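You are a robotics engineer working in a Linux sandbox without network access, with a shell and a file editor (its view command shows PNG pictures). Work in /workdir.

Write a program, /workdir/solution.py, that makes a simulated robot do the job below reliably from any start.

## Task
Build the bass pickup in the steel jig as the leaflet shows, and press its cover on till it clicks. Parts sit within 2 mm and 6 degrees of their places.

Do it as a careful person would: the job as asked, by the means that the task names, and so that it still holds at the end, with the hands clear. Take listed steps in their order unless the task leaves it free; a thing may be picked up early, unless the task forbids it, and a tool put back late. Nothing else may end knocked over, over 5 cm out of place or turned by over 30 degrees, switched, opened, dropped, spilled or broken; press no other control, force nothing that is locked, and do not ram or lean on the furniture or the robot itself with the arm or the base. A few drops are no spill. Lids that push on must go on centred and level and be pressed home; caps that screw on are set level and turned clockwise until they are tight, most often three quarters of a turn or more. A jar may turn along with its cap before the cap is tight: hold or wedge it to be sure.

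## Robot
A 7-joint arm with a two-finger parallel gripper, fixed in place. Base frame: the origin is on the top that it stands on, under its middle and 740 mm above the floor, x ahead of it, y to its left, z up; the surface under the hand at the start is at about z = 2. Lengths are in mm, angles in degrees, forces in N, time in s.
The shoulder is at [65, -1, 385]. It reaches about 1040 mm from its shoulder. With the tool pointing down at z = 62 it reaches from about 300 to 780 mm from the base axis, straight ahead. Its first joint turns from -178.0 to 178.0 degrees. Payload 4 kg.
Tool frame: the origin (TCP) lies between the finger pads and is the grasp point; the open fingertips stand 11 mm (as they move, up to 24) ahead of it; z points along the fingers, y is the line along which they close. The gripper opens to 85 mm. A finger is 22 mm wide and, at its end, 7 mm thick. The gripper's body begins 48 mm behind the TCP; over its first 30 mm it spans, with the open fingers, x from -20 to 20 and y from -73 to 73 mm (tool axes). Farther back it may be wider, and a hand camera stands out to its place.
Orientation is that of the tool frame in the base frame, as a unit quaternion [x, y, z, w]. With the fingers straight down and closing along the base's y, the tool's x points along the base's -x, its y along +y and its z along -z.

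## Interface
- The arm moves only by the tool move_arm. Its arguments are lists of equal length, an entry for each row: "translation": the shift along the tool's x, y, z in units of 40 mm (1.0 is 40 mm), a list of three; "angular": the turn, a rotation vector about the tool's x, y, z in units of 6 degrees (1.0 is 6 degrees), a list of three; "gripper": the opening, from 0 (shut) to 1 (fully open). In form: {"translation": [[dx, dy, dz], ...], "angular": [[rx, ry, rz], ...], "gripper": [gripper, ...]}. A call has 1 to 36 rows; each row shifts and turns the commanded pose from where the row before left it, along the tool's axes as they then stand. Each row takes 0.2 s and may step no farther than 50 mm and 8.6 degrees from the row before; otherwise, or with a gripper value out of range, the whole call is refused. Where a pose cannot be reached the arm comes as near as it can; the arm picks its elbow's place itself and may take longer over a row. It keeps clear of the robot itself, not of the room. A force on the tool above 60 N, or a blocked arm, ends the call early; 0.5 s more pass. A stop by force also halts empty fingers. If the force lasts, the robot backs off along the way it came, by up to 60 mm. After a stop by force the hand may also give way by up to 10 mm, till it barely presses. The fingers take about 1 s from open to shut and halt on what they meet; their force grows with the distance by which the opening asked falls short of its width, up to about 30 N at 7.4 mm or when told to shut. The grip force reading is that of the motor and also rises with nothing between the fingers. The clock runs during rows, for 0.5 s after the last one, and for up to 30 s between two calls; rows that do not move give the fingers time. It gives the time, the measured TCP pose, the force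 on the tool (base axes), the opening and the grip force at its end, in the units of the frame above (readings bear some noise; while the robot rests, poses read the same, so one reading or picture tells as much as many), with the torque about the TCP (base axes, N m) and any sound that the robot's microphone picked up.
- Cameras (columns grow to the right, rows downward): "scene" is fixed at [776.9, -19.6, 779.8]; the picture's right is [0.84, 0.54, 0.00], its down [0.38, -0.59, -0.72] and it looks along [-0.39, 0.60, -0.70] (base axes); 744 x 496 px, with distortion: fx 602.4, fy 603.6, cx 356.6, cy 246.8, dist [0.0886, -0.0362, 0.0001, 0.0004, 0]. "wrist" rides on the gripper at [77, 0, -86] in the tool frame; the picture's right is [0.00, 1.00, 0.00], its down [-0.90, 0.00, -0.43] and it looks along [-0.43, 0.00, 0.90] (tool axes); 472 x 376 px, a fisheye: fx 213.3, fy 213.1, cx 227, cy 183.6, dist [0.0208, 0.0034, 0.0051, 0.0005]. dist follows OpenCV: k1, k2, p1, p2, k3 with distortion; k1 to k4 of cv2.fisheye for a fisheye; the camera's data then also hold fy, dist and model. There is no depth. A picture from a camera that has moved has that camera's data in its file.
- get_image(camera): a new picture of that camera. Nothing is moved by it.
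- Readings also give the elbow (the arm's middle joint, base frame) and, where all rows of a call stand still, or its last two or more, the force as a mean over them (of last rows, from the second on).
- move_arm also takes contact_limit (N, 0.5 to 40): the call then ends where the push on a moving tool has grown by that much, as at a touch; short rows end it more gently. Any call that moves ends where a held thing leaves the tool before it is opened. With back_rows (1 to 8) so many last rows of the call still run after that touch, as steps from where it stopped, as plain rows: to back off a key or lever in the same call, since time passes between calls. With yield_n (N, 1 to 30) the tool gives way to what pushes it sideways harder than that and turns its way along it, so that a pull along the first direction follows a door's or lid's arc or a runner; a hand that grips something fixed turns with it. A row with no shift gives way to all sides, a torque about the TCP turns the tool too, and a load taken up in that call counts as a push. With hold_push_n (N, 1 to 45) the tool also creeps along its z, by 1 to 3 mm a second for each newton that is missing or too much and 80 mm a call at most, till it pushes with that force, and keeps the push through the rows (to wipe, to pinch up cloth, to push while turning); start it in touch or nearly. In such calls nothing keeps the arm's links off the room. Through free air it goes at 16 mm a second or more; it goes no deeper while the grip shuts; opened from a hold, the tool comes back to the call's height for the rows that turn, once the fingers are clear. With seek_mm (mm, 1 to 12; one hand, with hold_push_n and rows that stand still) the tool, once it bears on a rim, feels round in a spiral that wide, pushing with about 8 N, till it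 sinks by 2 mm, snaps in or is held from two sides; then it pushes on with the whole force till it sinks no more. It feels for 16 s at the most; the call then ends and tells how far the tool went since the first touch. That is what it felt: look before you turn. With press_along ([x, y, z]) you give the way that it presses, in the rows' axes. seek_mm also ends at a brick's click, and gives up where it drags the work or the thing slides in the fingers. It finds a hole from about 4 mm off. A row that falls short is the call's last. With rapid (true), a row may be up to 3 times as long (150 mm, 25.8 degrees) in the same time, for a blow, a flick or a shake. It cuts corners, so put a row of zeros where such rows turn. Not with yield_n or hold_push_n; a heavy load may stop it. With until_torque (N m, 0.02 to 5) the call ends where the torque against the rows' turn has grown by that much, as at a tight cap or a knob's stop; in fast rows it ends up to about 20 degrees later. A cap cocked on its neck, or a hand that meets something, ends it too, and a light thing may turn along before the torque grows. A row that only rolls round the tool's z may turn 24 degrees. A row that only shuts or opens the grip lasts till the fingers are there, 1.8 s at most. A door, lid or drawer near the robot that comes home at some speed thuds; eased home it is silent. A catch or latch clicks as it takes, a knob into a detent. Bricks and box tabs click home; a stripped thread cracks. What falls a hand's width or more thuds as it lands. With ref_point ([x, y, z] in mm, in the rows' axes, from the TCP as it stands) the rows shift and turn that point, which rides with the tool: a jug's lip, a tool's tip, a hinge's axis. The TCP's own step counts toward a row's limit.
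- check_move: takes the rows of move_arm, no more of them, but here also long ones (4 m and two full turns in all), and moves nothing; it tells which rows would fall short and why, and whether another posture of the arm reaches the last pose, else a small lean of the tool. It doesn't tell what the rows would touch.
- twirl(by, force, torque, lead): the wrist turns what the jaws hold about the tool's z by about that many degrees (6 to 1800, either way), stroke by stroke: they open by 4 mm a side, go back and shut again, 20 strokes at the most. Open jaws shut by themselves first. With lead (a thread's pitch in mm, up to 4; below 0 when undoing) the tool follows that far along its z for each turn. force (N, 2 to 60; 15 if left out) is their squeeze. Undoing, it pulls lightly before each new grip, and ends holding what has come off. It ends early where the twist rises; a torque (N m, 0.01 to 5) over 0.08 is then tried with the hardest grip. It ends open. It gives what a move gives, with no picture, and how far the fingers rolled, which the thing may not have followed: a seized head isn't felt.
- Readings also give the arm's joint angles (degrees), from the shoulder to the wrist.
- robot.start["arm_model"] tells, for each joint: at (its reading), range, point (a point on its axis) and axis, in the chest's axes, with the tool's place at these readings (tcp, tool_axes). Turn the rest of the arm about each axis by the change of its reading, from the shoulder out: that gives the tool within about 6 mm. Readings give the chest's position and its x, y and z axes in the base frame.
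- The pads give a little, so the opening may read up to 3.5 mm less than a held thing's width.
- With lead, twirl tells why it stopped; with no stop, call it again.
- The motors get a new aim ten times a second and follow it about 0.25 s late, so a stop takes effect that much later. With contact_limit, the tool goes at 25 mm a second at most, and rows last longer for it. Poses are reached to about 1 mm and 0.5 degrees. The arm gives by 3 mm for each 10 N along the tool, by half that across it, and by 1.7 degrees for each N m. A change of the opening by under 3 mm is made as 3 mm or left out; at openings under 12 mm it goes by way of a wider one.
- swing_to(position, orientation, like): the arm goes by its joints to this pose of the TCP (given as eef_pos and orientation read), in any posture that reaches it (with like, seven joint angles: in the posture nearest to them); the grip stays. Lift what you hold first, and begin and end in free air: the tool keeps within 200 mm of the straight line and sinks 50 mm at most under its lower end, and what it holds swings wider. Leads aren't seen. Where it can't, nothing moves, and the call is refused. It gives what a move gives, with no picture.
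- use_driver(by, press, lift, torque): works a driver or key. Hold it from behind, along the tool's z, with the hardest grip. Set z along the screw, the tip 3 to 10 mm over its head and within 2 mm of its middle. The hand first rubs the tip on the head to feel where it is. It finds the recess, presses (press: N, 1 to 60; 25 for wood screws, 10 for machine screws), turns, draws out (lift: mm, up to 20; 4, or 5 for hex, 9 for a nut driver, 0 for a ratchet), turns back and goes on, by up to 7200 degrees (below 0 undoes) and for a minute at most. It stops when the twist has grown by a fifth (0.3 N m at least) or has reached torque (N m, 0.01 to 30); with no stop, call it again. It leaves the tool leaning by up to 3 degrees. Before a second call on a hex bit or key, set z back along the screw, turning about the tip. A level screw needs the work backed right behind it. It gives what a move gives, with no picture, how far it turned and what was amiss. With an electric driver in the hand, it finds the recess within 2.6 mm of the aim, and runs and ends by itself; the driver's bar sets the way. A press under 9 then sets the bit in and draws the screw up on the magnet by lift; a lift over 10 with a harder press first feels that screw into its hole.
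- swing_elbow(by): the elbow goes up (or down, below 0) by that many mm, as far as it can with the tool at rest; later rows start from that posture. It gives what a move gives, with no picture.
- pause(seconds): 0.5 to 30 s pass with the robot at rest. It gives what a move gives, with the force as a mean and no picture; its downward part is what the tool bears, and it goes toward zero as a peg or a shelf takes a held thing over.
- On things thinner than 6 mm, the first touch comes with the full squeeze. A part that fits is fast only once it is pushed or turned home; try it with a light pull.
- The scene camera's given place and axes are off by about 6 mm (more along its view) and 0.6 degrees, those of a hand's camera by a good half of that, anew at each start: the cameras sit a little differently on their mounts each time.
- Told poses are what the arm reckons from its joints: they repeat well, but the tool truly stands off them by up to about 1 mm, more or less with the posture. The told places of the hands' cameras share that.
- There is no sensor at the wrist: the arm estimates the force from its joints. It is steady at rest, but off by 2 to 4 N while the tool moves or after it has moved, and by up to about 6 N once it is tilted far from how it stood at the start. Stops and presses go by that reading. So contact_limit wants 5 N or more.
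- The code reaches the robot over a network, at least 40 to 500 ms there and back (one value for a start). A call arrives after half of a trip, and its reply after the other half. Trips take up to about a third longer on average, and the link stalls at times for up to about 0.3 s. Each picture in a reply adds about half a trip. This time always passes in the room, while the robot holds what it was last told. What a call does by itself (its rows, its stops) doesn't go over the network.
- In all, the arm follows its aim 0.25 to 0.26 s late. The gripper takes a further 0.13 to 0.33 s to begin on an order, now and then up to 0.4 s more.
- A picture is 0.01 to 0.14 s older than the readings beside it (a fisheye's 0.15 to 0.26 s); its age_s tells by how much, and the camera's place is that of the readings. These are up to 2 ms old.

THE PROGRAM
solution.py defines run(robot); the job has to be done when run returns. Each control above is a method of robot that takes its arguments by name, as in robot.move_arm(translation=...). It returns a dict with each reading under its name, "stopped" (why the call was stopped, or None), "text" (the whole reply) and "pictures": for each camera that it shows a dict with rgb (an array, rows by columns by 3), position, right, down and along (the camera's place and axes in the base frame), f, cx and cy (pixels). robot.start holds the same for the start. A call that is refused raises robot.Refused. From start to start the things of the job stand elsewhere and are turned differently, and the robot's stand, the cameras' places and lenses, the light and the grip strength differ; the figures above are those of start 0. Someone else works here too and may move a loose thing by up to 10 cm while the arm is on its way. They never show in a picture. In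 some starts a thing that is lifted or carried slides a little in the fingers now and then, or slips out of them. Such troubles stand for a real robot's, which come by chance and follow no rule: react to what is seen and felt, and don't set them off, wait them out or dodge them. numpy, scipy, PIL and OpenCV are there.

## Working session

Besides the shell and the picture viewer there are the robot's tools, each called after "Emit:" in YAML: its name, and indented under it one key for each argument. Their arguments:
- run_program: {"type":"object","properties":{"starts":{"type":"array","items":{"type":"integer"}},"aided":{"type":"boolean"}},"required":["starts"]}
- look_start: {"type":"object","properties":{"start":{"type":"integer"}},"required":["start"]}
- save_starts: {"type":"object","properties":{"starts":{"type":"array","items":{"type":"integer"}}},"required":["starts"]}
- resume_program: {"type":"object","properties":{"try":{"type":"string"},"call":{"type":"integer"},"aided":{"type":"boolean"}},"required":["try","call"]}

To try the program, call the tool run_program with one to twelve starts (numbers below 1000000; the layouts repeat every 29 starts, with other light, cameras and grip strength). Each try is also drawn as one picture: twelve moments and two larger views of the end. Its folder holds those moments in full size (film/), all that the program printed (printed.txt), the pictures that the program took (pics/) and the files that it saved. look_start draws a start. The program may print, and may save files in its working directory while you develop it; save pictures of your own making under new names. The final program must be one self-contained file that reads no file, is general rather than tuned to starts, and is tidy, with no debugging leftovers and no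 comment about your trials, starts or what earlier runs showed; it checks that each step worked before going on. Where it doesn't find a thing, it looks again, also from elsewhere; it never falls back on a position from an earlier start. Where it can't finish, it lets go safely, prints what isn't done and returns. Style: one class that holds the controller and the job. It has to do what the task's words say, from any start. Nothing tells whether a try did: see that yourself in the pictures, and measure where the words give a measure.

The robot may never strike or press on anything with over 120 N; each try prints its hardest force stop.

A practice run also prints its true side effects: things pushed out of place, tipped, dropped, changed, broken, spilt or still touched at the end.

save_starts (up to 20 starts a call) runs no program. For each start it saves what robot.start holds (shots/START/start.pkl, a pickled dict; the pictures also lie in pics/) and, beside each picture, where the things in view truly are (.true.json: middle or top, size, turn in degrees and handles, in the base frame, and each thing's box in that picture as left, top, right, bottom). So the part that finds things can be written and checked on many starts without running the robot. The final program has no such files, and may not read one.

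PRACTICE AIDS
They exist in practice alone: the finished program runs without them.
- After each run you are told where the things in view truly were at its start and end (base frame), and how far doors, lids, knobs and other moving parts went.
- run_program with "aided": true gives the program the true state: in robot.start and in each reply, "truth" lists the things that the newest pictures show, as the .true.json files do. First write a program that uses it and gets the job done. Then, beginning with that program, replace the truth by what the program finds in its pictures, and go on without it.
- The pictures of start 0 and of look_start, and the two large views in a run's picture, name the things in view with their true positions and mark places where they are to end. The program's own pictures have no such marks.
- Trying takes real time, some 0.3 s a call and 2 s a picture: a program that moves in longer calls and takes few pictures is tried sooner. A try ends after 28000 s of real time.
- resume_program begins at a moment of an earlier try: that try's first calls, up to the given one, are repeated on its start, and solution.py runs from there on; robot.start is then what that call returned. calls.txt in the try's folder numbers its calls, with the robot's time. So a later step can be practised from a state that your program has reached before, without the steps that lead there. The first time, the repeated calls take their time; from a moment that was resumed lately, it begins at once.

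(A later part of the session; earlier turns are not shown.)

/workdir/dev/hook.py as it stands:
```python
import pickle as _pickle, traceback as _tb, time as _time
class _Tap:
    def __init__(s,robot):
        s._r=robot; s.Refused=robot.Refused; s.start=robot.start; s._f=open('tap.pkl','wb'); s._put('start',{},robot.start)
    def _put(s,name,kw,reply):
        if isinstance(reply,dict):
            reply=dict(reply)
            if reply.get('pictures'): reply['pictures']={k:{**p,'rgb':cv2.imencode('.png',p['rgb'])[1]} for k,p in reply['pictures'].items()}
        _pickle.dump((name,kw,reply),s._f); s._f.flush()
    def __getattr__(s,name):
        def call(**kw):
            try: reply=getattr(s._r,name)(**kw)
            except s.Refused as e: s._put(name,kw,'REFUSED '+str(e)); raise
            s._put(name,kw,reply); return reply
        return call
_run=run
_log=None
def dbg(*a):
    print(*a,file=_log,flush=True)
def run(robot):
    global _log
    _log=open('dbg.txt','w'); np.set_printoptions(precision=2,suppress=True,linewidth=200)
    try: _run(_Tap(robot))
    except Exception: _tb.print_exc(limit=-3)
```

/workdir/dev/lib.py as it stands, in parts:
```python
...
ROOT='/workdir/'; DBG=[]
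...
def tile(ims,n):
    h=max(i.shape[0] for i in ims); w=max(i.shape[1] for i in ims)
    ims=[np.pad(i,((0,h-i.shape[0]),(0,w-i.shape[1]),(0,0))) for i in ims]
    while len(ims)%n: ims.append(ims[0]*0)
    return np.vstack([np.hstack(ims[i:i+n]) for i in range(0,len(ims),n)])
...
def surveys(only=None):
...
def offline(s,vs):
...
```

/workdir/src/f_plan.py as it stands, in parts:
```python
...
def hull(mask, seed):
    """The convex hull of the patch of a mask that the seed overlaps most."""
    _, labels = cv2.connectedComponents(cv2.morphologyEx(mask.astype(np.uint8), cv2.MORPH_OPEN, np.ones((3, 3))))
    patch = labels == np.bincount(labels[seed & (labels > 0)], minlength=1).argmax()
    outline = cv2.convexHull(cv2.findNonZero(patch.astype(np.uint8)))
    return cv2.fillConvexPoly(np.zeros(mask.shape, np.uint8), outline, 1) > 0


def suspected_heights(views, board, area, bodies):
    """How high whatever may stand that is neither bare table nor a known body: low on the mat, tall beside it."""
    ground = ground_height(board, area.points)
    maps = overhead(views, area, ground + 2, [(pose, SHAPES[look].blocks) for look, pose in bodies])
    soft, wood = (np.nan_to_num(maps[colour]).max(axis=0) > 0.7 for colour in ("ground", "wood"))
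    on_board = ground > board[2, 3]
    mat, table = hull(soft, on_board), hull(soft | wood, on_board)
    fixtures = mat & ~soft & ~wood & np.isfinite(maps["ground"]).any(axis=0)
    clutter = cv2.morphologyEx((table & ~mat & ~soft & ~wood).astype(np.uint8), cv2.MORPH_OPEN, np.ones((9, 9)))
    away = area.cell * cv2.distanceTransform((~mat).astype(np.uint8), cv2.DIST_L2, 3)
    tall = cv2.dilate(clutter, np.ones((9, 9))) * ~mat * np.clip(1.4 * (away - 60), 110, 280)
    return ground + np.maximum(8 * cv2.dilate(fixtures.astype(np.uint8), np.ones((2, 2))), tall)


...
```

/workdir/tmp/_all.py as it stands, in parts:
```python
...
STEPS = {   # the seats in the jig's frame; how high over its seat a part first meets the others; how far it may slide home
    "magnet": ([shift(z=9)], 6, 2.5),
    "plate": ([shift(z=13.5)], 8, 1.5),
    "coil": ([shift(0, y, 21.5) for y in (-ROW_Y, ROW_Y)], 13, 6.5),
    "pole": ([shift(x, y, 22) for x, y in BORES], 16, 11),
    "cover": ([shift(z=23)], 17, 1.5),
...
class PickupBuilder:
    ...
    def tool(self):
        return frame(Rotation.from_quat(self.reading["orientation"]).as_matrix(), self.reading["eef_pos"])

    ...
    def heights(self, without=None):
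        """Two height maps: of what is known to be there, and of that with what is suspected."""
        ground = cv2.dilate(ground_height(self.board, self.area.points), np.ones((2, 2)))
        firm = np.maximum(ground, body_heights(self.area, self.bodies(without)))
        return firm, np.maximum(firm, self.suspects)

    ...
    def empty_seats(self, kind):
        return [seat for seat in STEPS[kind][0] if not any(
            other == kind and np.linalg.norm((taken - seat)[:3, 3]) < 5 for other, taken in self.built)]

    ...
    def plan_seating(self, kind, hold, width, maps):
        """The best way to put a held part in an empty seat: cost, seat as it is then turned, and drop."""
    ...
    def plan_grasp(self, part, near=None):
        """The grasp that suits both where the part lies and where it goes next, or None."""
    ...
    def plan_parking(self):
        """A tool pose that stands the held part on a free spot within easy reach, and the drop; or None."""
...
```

View /workdir/tmp/a.png

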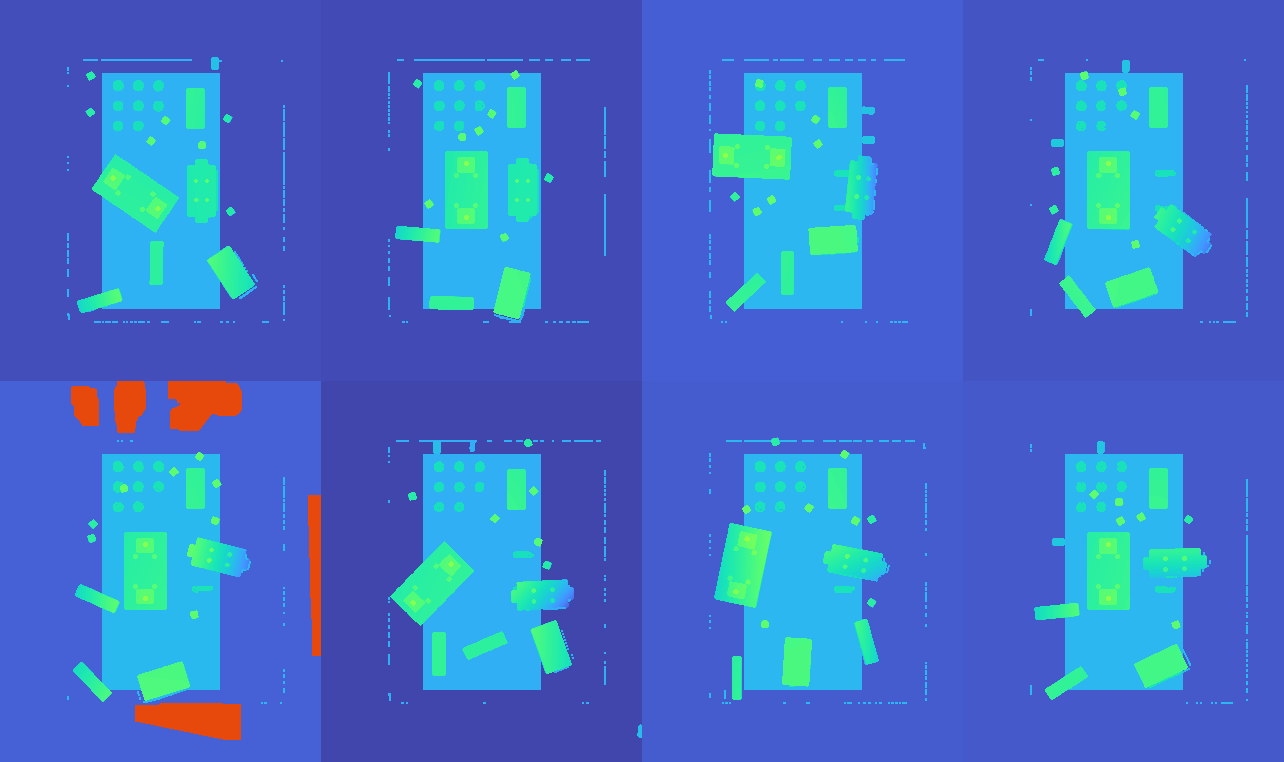

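```bash
cd /workdir && python - <<'E'
s=open('src/f_plan.py').read()
s=s.replace('''    _, labels = cv2.connectedComponents(cv2.morphologyEx(mask.astype(np.uint8), cv2.MORPH_OPEN, np.ones((3, 3))))
''','''    solid = cv2.morphologyEx(mask.astype(np.uint8), cv2.MORPH_OPEN, np.ones((3, 3)))
    _, labels = cv2.connectedComponents(cv2.morphologyEx(solid, cv2.MORPH_CLOSE, np.ones((5, 5))))
''')
s=s.replace('''    fixtures = mat & ~soft & ~wood & np.isfinite(maps["ground"]).any(axis=0)
''','''    inner = cv2.erode(mat.astype(np.uint8), np.ones((7, 7))) > 0
    fixtures = inner & ~soft & np.isfinite(maps["ground"]).any(axis=0)
''')
open('src/f_plan.py','w').write(s)
E
cd dev; rm ../tmp/job*.pkl; cat > tplan.py <<'E'
from lib import *
import time
np.set_printoptions(precision=0,suppress=True,linewidth=200)
SEQ=['magnet','plate','coil','pole','cover']
ims=[]
for s,vs in surveys(list(map(int,sys.argv[1:]))):
    j=offline(s,vs); print(s,end=': '); tm=0
    ims.append(cv2.applyColorMap(np.clip(np.sqrt(np.maximum(j.heights()[1],0))*14,0,255).astype(np.uint8),cv2.COLORMAP_TURBO)[::2,::2])
    for kind in SEQ:
        for p in [p for p in j.loose if p.kind==kind]:
            t=time.time(); g=j.plan_grasp(p); tm=max(tm,time.time()-t)
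            if g is None: print('\n   NONE',p.look,p.pose[:3,3]); 
            else:
                lean=np.degrees(np.arccos(-g.tool[2,2])); ins=j.plan_seating(kind,g.hold,g.width,j.heights(p)) if p.look in STEPS else [np.inf]
                txt=''
                if ins[0]>60:
                    rest=j.loose; j.loose=[q for q in rest if q is not p]; j.held=SimpleNamespace(kind=kind,look=p.look,hold=g.hold,width=g.width)
                    j.reading=dict(j.reading,eef_pos=g.tool[:3,3],orientation=Rotation.from_matrix(g.tool[:3,:3]).as_quat())
                    pk=j.plan_parking(); j.loose=rest; j.held=None
                    txt=' NOPARK' if pk is None else ' park%d/%.0f'%(np.degrees(np.arccos(-pk[0][2,2])),pk[1])
                if g.cost>25 or txt: print('%s c%d l%d w%d%s'%(p.look,g.cost,lean,g.width,txt),end=' | ')
            j.built.append((kind,j.empty_seats(kind)[0])); j.loose=[q for q in j.loose if q is not p]
    print('t%.1f'%tm)
cv2.imwrite(ROOT+'tmp/a.png',tile(ims,9))
E
time python tplan.py
```

```text
29: plate c29 l0 w52 | coil c78 l16 w20 | lying pole c2 l44 w9 park44/1 | t0.2
30: coil c60 l15 w20 park0/0 | lying pole c7 l40 w9 park49/1 | t0.2
44: lying coil c6 l19 w13 park45/0 | t0.3
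50: plate c28 l0 w52 | coil c95 l33 w82 | coil c82 l21 w20 park29/0 | t0.3
52: coil c63 l2 w20 park9/0 | cover c67 l11 w48 park4/0 | t0.2
55: coil c72 l17 w82 | coil c59 l23 w20 | cover c76 l24 w48 park25/0 | t0.3
10: coil c42 l18 w20 | coil c40 l11 w20 | lying pole c6 l29 w9 park59/1 | cover c71 l15 w48 park15/0 | t0.2
11: 
   NONE plate [249. 525.  12.]
coil c45 l25 w20 | lying pole c2 l44 w9 park44/1 | lying pole c6 l30 w9 park59/2 | cover c69 l0 w48 park0/0 | t0.2
13: 
   NONE plate [257. 589.  17.]
lying pole c5 l44 w9 park44/1 | cover c103 l35 w48 park35/0 | t0.3
14: coil c45 l11 w20 | lying pole c2 l44 w9 park44/1 | cover c60 l7 w48 park0/0 | t0.2
16: 
   NONE plate [288. 545.  11.]
coil c25 l14 w20 | cover c46 l35 w48 | t0.3
17: coil c91 l33 w82 | coil c48 l28 w20 | lying pole c9 l34 w9 park55/2 | lying pole c31 l44 w9 park44/1 | t0.3
18: plate c31 l20 w52 | coil c74 l33 w20 park39/0 | lying pole c11 l30 w9 park59/0 | t0.2
2: plate c28 l32 w52 | coil c79 l13 w20 park4/0 | cover c62 l0 w48 | t0.3
20: magnet c27 l1 w32 | plate c25 l8 w52 | coil c25 l24 w20 | coil c33 l20 w20 | lying pole c3 l44 w9 park44/1 | lying pole c15 l45 w9 park44/1 | cover c31 l23 w48 | t0.3
7: plate c44 l7 w52 | lying coil c4 l15 w13 park44/0 | cover c65 l10 w48 park10/0 | t0.3
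8: plate c28 l15 w52 | coil c35 l25 w20 | coil c34 l12 w20 | lying pole c6 l34 w9 park55/2 | lying pole c31 l44 w9 park45/1 | t0.3
real	3m41.627s
user	4m14.523s
sys	0m1.129s
```

View /workdir/tmp/a.png

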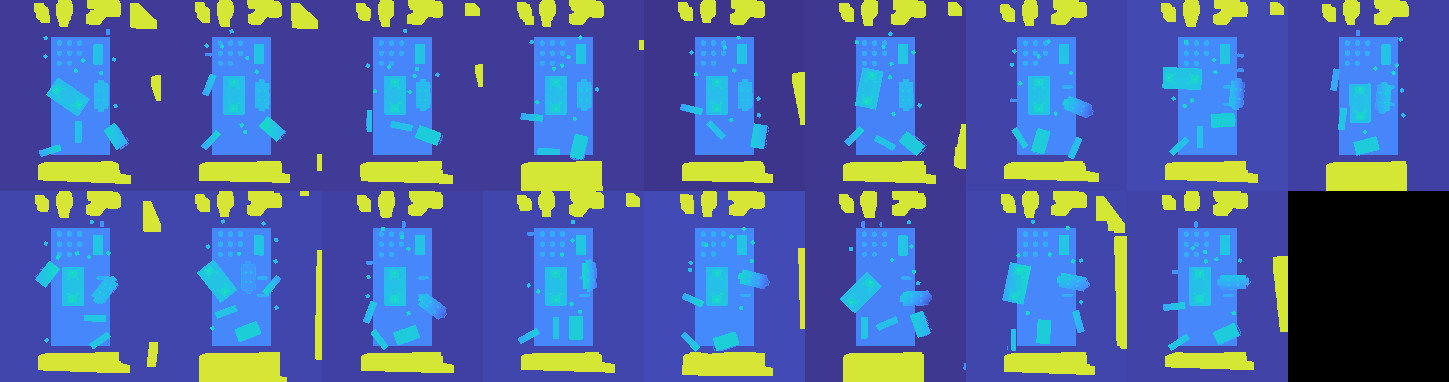

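```bash
cd /workdir && ls && wc -l src/*.py dev/*.py && cat build.py && cat src/a_head.py src/b_shapes.py
```

```text
build.py
dev
pics
runs
shots
solution.py
src
start0
tmp
   82 src/a_head.py
  135 src/b_shapes.py
   86 src/c_vision.py
   75 src/d_fit.py
  162 src/e_find.py
  154 src/f_plan.py
  247 src/j_job.py
  142 src/k_job.py
   18 dev/col.py
   37 dev/collect.py
   56 dev/ex.py
   14 dev/fing.py
   25 dev/fing2.py
    9 dev/fing3.py
   38 dev/handeye.py
   24 dev/hook.py
   71 dev/lib.py
  112 dev/shape.py
    5 dev/sheet.py
   14 dev/t2.py
   23 dev/t3.py
    7 dev/tboard.py
   20 dev/tfind.py
   24 dev/tplan.py
   35 dev/tpole.py
   26 dev/v0.py
   16 dev/vfind.py
    6 dev/vterr.py
 1663 total
import glob,sys,re
mode=sys.argv[1] if len(sys.argv)>1 else 'dev'
src=''.join(('\n' if open(f).read().startswith(' ') else '\n\n')+open(f).read() for f in sorted(glob.glob('/workdir/src/*.py'))).lstrip()
if mode=='final':
    src=''.join(l for l in src.splitlines(True) if not re.match(r'\s*dbg\(',l))
else:
    for extra in sys.argv[2:]: src+='\n\n'+open(extra).read()
    src+='\n\n'+open('/workdir/dev/hook.py').read()
compile(src,'solution.py','exec')
open('/workdir/solution.py','w').write(src); print(mode,len(src.splitlines()),'lines')
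"""Builds the bass pickup in its jig: magnet, base plate, two coils, eight pole pieces, cover.

Lengths are in mm and angles in degrees. Poses are 4x4 matrices. A part's frame lies in the middle
of its body, x along its length and z through its faces (along the axis of a pole piece).
"""
import itertools
from types import SimpleNamespace

import cv2
import numpy as np
from scipy.spatial.transform import Rotation

UP = np.array([0.0, 0.0, 1.0])
BOARD_MIDDLE_Z = 6.0


# ---------------------------------------------------------------- poses

def frame(axes=np.eye(3), place=(0, 0, 0)):
    """A pose, or a stack of poses, from its axes and its place."""
    pose = np.tile(np.eye(4), (*np.broadcast_shapes(np.shape(axes)[:-2], np.shape(place)[:-1]), 1, 1))
    pose[..., :3, :3], pose[..., :3, 3] = axes, place
    return pose


def shift(x=0.0, y=0.0, z=0.0):
    return frame(place=(x, y, z))


def turn(axis, degrees):
    return frame(Rotation.from_rotvec(np.multiply.outer(degrees, np.eye(3)["xyz".index(axis)]), degrees=True).as_matrix())


def twist(step):
    """The pose of a small step: three shifts, then a rotation vector in degrees."""
    return frame(Rotation.from_rotvec(step[3:], degrees=True).as_matrix(), step[:3])


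def untwist(pose):
    return np.r_[pose[:3, 3], Rotation.from_matrix(pose[:3, :3]).as_rotvec(degrees=True)]


def inverse(pose):
    return np.linalg.inv(pose)


def carry(pose, points):
    """Points taken through a pose, or through each of a stack of poses."""
    return np.asarray(points, float) @ np.swapaxes(pose[..., :3, :3], -1, -2) + (
        pose[..., None, :3, 3] if pose.ndim > 2 else pose[:3, 3])


def moved(pose, offset):
    return frame(place=offset) @ pose


def unit(vectors):
    return vectors / np.maximum(np.linalg.norm(vectors, axis=-1, keepdims=True), 1e-9)


def tilt(pose):
    """The angle between a pose's z and the vertical, whichever way up it is."""
    return np.degrees(np.arccos(min(abs(pose[2, 2]), 1.0)))


def heading(vector):
    return np.degrees(np.arctan2(vector[..., 1], vector[..., 0]))


def wrap(angle):
    return (angle + 180) % 360 - 180


def hand_down(bearing):
    """The tool pointing down, with its camera on the side of that bearing."""
    return turn("z", bearing) @ turn("x", 180)


def grid(*axes):
    return np.stack(np.meshgrid(*axes, indexing="ij"), axis=-1).reshape(-1, len(axes)).astype(float)


# ---------------------------------------------------------------- the parts and the hand

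def polygon(corners, spacing=2.0):
    """Points with their outward normals along a counter-clockwise polygon."""
    corners, rows = np.array(corners, float), []
    for a, b in zip(corners, np.roll(corners, -1, axis=0)):
        length, way = np.linalg.norm(b - a), unit(b - a)
        rows += [[*(a + s * way), way[1], -way[0]]
                 for s in np.linspace(1.2, length - 1.2, max(2, int(length / spacing)))]
    return np.array(rows)


def rectangle(x0, x1, half_y, spacing=2.0):
    return polygon([(x1, -half_y), (x1, half_y), (x0, half_y), (x0, -half_y)], spacing)


def rounded(half_x, half_y, radius):
    rows = []
    for angle in np.radians(np.arange(7.5, 360, 15)):
        normal = np.array([np.cos(angle), np.sin(angle)])
        rows.append([*(np.sign(normal) * [half_x - radius, half_y - radius] + radius * normal), *normal])
    for side in (1, -1):
        rows += [[x, side * half_y, 0, side] for x in np.arange(1 - half_x + radius, half_x - radius, 2.0)]
        rows += [[side * half_x, y, side, 0] for y in np.arange(1 - half_y + radius, half_y - radius, 2.0)]
    return np.array(rows)


def bore(x, y, radius):
    rows = rounded(radius, radius, radius)[::1 if radius > 4 else 2]
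    return rows * [1, 1, -1, -1] + [x, y, 0, 0]


def wall(outline, top, bottom, bevel=0.0, hole=False, weight=1.0):
    """Rows of x, y, normal x, normal y, top, bottom, mirroring bevel, whether it is a hole, weight."""
    return np.c_[outline, np.tile([top, bottom, bevel, hole, weight], (len(outline), 1))]


def shape(size, walls, blocks=(), **facts):
    """A kind of part: its body's size, its edges, and the boxes (low corner, high corner) that fill it."""
    half = np.array(size) / 2
    return SimpleNamespace(half=half, walls=np.vstack(walls), blocks=np.array(blocks or [(-half, half)], float), **facts)


BORE_X, ROW_Y, PEG_X, PIN_X = (-28.5, -9.5, 9.5, 28.5), 10.8, 19.0, 54.0
BORES = list(itertools.product(BORE_X, (-ROW_Y, ROW_Y)))
PLATE_CORNER = [(61, 7), (50, 11), (47, 23), (44, 26)]
PLATE_SIDE = PLATE_CORNER + [(-x, y) for x, y in PLATE_CORNER[::-1]]

SHAPES = {
    "board": shape((470, 235, 8), [wall(rectangle(-234.6, 234.6, 117.1, 6), 4, -4)]),
    "jig": shape(
        (150, 80, 12),
        [wall(rectangle(-75, 75, 40), 6, -6, bevel=1.3)]
        + [wall(rectangle(*xs, 15), 12, 6, bevel=1.0, weight=0.5) for xs in ((38.6, 63.4), (-63.4, -38.6))],
        [((-75, -40, -6), (75, 40, 6)), ((38.6, -15, 6), (63.4, 15, 12)), ((-63.4, -15, 6), (-38.6, 15, 12))]
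        + [((x - 2, -2, 12), (x + 2, 2, 20)) for x in (-PIN_X, PIN_X)]
        + [((x - 2, y - 2, 6), (x + 2, y + 2, 12)) for x in (-30, 30) for y in (-18.6, 18.6)]),
    "magnet": shape((76, 32, 6), [wall(rectangle(-38, 38, 16), 3, -3)]),
    "plate": shape(
        (122, 52, 3),
        [wall(polygon(PLATE_SIDE + [(-x, -y) for x, y in PLATE_SIDE]), 1.5, -1.5)]
        + [wall(bore(x, y, 5.5), 1.5, -1.5, hole=True) for x, y in BORES]
        + [wall(bore(x, 0, 2.6), 1.5, -1.5, hole=True) for x in (-PIN_X, PIN_X)],
        [((-49, -26, -1.5), (49, 26, 1.5)), ((-61, -10, -1.5), (61, 10, 1.5))]
        + [((x - 1.5, y - 1.5, 1.5), (x + 1.5, y + 1.5, 10.5)) for x in (-PEG_X, PEG_X) for y in (-ROW_Y, ROW_Y)]),
    "coil": shape(
        (82.8, 20.8, 13),
        [wall(rounded(41.4, 10.4, 10.4), 6.5, -6.5)]
        + [wall(bore(x, 0, 5.5), 6.5, -6.5, hole=True) for x in BORE_X]
        + [wall(bore(x, 0, 2.2), 6.5, -6.5, hole=True) for x in (-PEG_X, PEG_X)]),
    "lying coil": shape((82.8, 20.8, 13), [wall(rounded(41.2, 10.2, 10.2), 5.3, -5.3)]),
    "pole": shape((9.5, 9.5, 20), [wall(rounded(4.75, 4.75, 4.75), 10, -10, bevel=0.6)]),
    "lying pole": shape((20, 9.5, 9.5), [wall(rectangle(-9.6, 9.6, 3.4, 1.0), 1.7, 1.7)]),
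    "cover": shape(
        (89.8, 48.6, 16),
        [wall(rounded(44.9, 24.4, 6.6), 8, -8)] + [wall(bore(x, y, 5.0), 8, 6.5, hole=True) for x, y in BORES]),
}


def contour(kind, eye, focal):
    """The edges of a part that face an eye (in the part's frame): points, tangents and weights."""
    x, y, nx, ny, top, bottom, bevel, hole, weight = SHAPES[kind].walls.T
    side = 1.0 if eye[2] >= 0 else -1.0
    if side < 0:
        top, bottom = bottom, top
    out, over = (eye[0] - x) * nx + (eye[1] - y) * ny, (eye[2] - top) * side
    distance = np.sqrt((eye[0] - x) ** 2 + (eye[1] - y) ** 2 + over ** 2)
    facing = out / np.maximum(np.hypot(out, over), 1e-6)
    span = focal * np.abs(top - bottom) * facing / distance
    clear = weight * np.where((bevel > 0) & (np.abs(facing) < 0.12), 0.25, 1.0)
    layers = [(bevel, top, clear * ((span <= 0) & (over > 0))),
              (0, (top + bottom) / 2, 0.5 * clear * ((span > 0) & (span < 1.5) & ((over > 0) | (hole == 0)))),
              (0, top - side * bevel, np.where(span < 3, 0.2, 0.5) * clear * ((span >= 1.5) & ((over > 0) | (hole == 0)))),
              (0, bottom, 0.3 * weight * ((span >= 3) & (hole == 0)))]
    points = np.vstack([np.c_[x - inset * nx, y - inset * ny, z] for inset, z, _ in layers])
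    tangents = np.tile(np.c_[-ny, nx, 0 * nx], (len(layers), 1))
    weights = np.concatenate([w for _, _, w in layers])
    if kind == "pole" and np.hypot(*eye[:2]) > 15:
        radius = SHAPES[kind].half[0]
        angles = np.arctan2(eye[1], eye[0]) + np.array([1, -1]) * np.arccos(radius / np.hypot(*eye[:2]))
        flanks = np.array([[radius * np.cos(a), radius * np.sin(a), z] for a in angles for z in range(-8, 9, 2)])
        points, tangents = np.vstack([points, flanks]), np.vstack([tangents, np.tile(UP, (len(flanks), 1))])
        weights = np.r_[weights, np.full(len(flanks), 0.6)]
    return points[weights > 0], tangents[weights > 0], weights[weights > 0]


FULL_OPENING = 85.0
MOUNT = shift(77, 0, -86) @ turn("y", -25.5) @ turn("z", 90)


def fingertip(opening):
    """How far the fingertips stand ahead of the TCP; they swing forward as they close."""
    return 24.1 - 58.5 * (1 - np.sqrt(1 - ((opening / 2 - 5.5) / 58.5) ** 2))


def finger_blocks(opening):
    tip, gap = fingertip(opening), opening / 2
    right = np.array([((-11, gap, tip - 38), (11, gap + 7.5, tip)), ((-8, gap, tip - 45), (8, gap + 14, tip - 5))])
    left = np.sort(right * [1, -1, 1], axis=1)
    return np.vstack([right, left, [((-20, -75, -100), (20, 75, tip - 33))]])


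def finger_contour(opening):
    """The edges of the finger pads that the wrist camera sees, in the tool's frame."""
    tip, gap = fingertip(opening), opening / 2
    rows = [[10, gap + y, tip - 1.8, 0, 1, 0] for y in np.arange(2, 6, 0.5)]
    rows += [[7.5, gap + y, tip - 7.0, 0, 1, 0] for y in np.arange(8.5, 11, 0.5)]
    if opening > 15:
        rows += [[11, gap + 6.6, tip - z, 0, 0, 1] for z in range(5, 34, 2)]
        rows += [[11, gap + 1.4, tip - z, 0, 0, 1] for z in range(8, 34, 3)]
        rows += [[-11, gap + 0.1, tip - z, 0, 0, 1] for z in range(7, 30, 2)]
        rows += [[x, gap + 0.1, tip + 0.4, 1, 0, 0] for x in range(-5, 7, 1)]
    rows = np.array(rows, float)
    rows = np.vstack([rows, rows * [1, -1, 1, 1, 1, 1]])
    return rows[:, :3], rows[:, 3:], np.ones(len(rows))
```

```bash
cd /workdir && cat src/c_vision.py src/d_fit.py
```

```text
# ---------------------------------------------------------------- pictures

def project(lens, points):
    """Pixels of points that are given in a camera's frame."""
    x, y, z = np.moveaxis(points, -1, 0)
    k = lens["dist"]
    if lens["model"] == "fisheye":
        radius = np.hypot(x, y) + 1e-9
        angle = np.arctan2(radius, z)
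        square = angle * angle
        scale = angle * (1 + square * (k[0] + square * (k[1] + square * (k[2] + square * k[3])))) / radius
    else:
        depth = np.maximum(z, 1e-3)
        square = np.minimum((x * x + y * y) / depth ** 2, 1.5)
        scale = (1 + square * (k[0] + square * (k[1] + square * k[4]))) / depth
    return np.stack([lens["cx"] + lens["f"] * scale * x, lens["cy"] + lens["fy"] * scale * y], axis=-1)


def in_picture(lens, pixels, border=5):
    height, width = lens["rgb"].shape[:2]
    inside = np.all((pixels > border) & (pixels < np.array([width, height]) - 1 - border), axis=-1)
    if lens["model"] == "fisheye":
        inside &= np.hypot(pixels[..., 0] - lens["cx"], pixels[..., 1] - lens["cy"]) < 1.1 * lens["f"]
    return inside


def sample(image, pixels, method=cv2.INTER_LINEAR):
    """The image's values at a two-dimensional array of pixels."""
    return cv2.remap(image, pixels.astype(np.float32), None, method, borderMode=cv2.BORDER_REPLICATE)


def hidden(points, eye, pose, blocks, margin):
    """Which points have one of a body's boxes, grown by the margin, between them and the eye."""
    back = inverse(pose)
    start = carry(back, eye)
    ray = carry(back, points) - start
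    ray = np.where(np.abs(ray) < 1e-9, 1e-9, ray)
    covered = np.zeros(ray.shape[:-1], bool)
    for low, high in blocks:
        a, b = (low - margin - start) / ray, (high + margin - start) / ray
        enter, leave = np.minimum(a, b).max(axis=-1), np.maximum(a, b).min(axis=-1)
        covered |= (enter < leave) & (enter < 1) & (leave > 0)
    return covered


def edge_offsets(view, points, tangents, reach):
    """Seeks an edge across each point (camera frame) of a contour, up to `reach` pixels away.

    Gives the offsets in pixels, how a shift of each point changes its offset, and the edges' strength (0 to 1).
    """
    pixels = project(view.lens, points)
    along = unit(project(view.lens, points + 0.1 * tangents) - pixels)
    across = along[:, ::-1] * [1, -1]
    normals = unit(np.cross(points, tangents))
    slope = normals * np.sum((project(view.lens, points + 0.1 * normals) - pixels) * across, axis=1)[:, None] / 0.1
    steps = np.arange(-np.ceil(reach) - 1.5, np.ceil(reach) + 1.6, 0.5)
    line = pixels[:, None] + steps[None, :, None] * across[:, None]
    profile = sum(sample(view.image, line + k * along[:, None], cv2.INTER_CUBIC) for k in (-0.8, 0, 0.8)) / 3
    change = np.linalg.norm(profile[:, 3:] - profile[:, :-3], axis=2)
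    places = steps[3:] - 0.75
    peaks = (change[:, 1:-1] >= change[:, 2:]) & (change[:, 1:-1] > change[:, :-2])
    merit = peaks * change[:, 1:-1] * np.exp(-(places[1:-1] / reach) ** 2)
    rows, best = np.arange(len(points)), merit.argmax(axis=1) + 1
    before, peak, after = (change[rows, best + k] for k in (-1, 0, 1))
    offsets = places[best] + np.clip(0.25 * (before - after) / np.minimum(before - 2 * peak + after, -1e-6), -0.5, 0.5)
    brightness = profile[rows, best + 1].mean(axis=1)
    strength = np.clip((peak - 1.5 - 0.025 * brightness) / (2 + 0.18 * brightness), 0, 1) * peaks[rows, best - 1]
    return offsets, slope, strength


def robust_step(rows, offsets, weights, scale, stiffness, drift):
    """The step that best explains the offsets, with outliers faded out and a spring against the drift so far."""
    step = np.zeros(rows.shape[1])
    for width in (3 * scale, 1.5 * scale, scale, scale):
        trust = weights / (1 + ((offsets - rows @ step) / width) ** 2) ** 1.5
        normal = rows.T @ (rows * trust[:, None]) + np.diag(stiffness)
        step = np.linalg.solve(normal, rows.T @ (trust * offsets) - stiffness * drift)
    return step


def chroma(rgb):
    """Blue against red, and green against both, as logarithms: they hardly change with shade."""
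    red, green, blue = np.moveaxis(np.log(rgb + 6.0), -1, 0)
    return np.stack([blue - red, green - (red + blue) / 2], axis=-1)


def make_view(picture, reading):
    """A wrist picture with the tool's pose and the opening at which it was taken."""
    axes = Rotation.from_matrix(np.array([picture["right"], picture["down"], picture["along"]]).T).as_matrix()
    light = 85 * (picture["rgb"].astype(np.float32) / 130) ** 1.5
    return SimpleNamespace(lens=picture, image=light, opening=reading["grip_width"], mount=MOUNT, held=[],
                           tool=frame(axes @ MOUNT[:3, :3].T, reading["eef_pos"]))


def edge_terms(view, to_camera, points, tangents, weights, reach):
    """For a contour in a body's frame: how the body's steps change the edge offsets, the offsets, the weights."""
    offsets, slope, strength = edge_offsets(view, carry(to_camera, points), tangents @ to_camera[:3, :3].T, reach)
    slope = slope @ to_camera[:3, :3]
    return np.c_[slope, np.radians(np.cross(points, slope))], offsets, weights * strength


def calibrate(views):
    """Where the wrist camera truly sits on the hand, by the edges of the fingers in its pictures."""
    outlines, stiffness = [finger_contour(view.opening) for view in views], 0.3 / np.array([3, 3, 8, 0.3, 0.3, 0.3]) ** 2

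    def refine(mount, reaches):
        for reach in reaches:
            terms = [edge_terms(view, inverse(mount), *outline, reach) for view, outline in zip(views, outlines)]
            rows, offsets, weights = (np.concatenate(term) for term in zip(*terms))
            turning = rows[:, 3:] - np.radians(np.cross(mount[:3, 3], rows[:, :3]))
            rows = -np.c_[rows[:, :3] @ mount[:3, :3], turning @ mount[:3, :3]]
            step = robust_step(rows, offsets, weights, reach / 3, stiffness, untwist(inverse(MOUNT) @ mount))
            mount = mount @ twist(step)
        return np.sum(weights * np.exp(-((offsets - rows @ step) / 0.6) ** 2)), mount

    tries = [refine(MOUNT @ shift(*offset), (4, 2.5, 1.5)) for offset in grid(range(-6, 7, 3), range(-6, 7, 3), range(-12, 13, 6))]
    return refine(max(tries, key=lambda found: found[0])[1], (1.5, 1.5))[1]


def in_sight(view, points, blockers=()):
    """Which points (base frame) lie in the view with neither the hand nor a blocker (pose, boxes) before them."""
    camera = view.tool @ view.mount
    seen = in_picture(view.lens, project(view.lens, carry(inverse(camera), points)))
    seen[seen] = ~hidden(points[seen], camera[:3, 3], view.tool, finger_blocks(view.opening), 2.0)
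    for pose, blocks in blockers:
        seen[seen] = ~hidden(points[seen], camera[:3, 3], pose, blocks, 1.0)
    return seen


def body_terms(members, pose, view, reach, blockers):
    """The edge terms in one view of a rigid group of parts (kind, pose in the group), and its contour's weights."""
    to_camera = inverse(view.tool @ view.mount) @ pose
    pieces = []
    for index, (kind, seat) in enumerate(members):
        points, tangents, weights = contour(kind, inverse(to_camera @ seat)[:3, 3], view.lens["f"])
        above = [(pose @ other_seat, SHAPES[other].blocks) for other, other_seat in members[index + 1:]]
        seen = in_sight(view, carry(pose @ seat, points), [*blockers, *above])
        pieces.append((carry(seat, points[seen]), tangents[seen] @ seat[:3, :3].T, weights[seen]))
    points, tangents, weights = (np.concatenate(piece) for piece in zip(*pieces))
    return (*edge_terms(view, to_camera, points, tangents, weights, reach), weights) if len(points) > 5 else None


def fit(members, pose, views, spread, reaches=(4, 2.5, 1.5, 1.5), blockers=()):
    """Moves a group of parts till its edges lie on those in the views; `spread` tells how unsure its six freedoms are.

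    Gives the pose and the share of its visible edges that the pictures bear out.
    """
    first, score = pose, 0.0
    for reach in reaches:
        terms = [term for view in views if (term := body_terms(members, pose, view, reach, blockers))]
        if not terms:
            return first, 0.0
        rows, offsets, weights, expected = (np.concatenate(term) for term in zip(*terms))
        step = robust_step(rows, offsets, weights, reach / 3, 0.5 / np.square(spread), untwist(inverse(first) @ pose))
        pose = pose @ twist(step)
        score = np.sum(weights * np.exp(-((offsets - rows @ step) / 0.8) ** 2)) / (np.sum(expected) + 3)
    return pose, score


def alone(kind):
    return [(kind, np.eye(4))]
```

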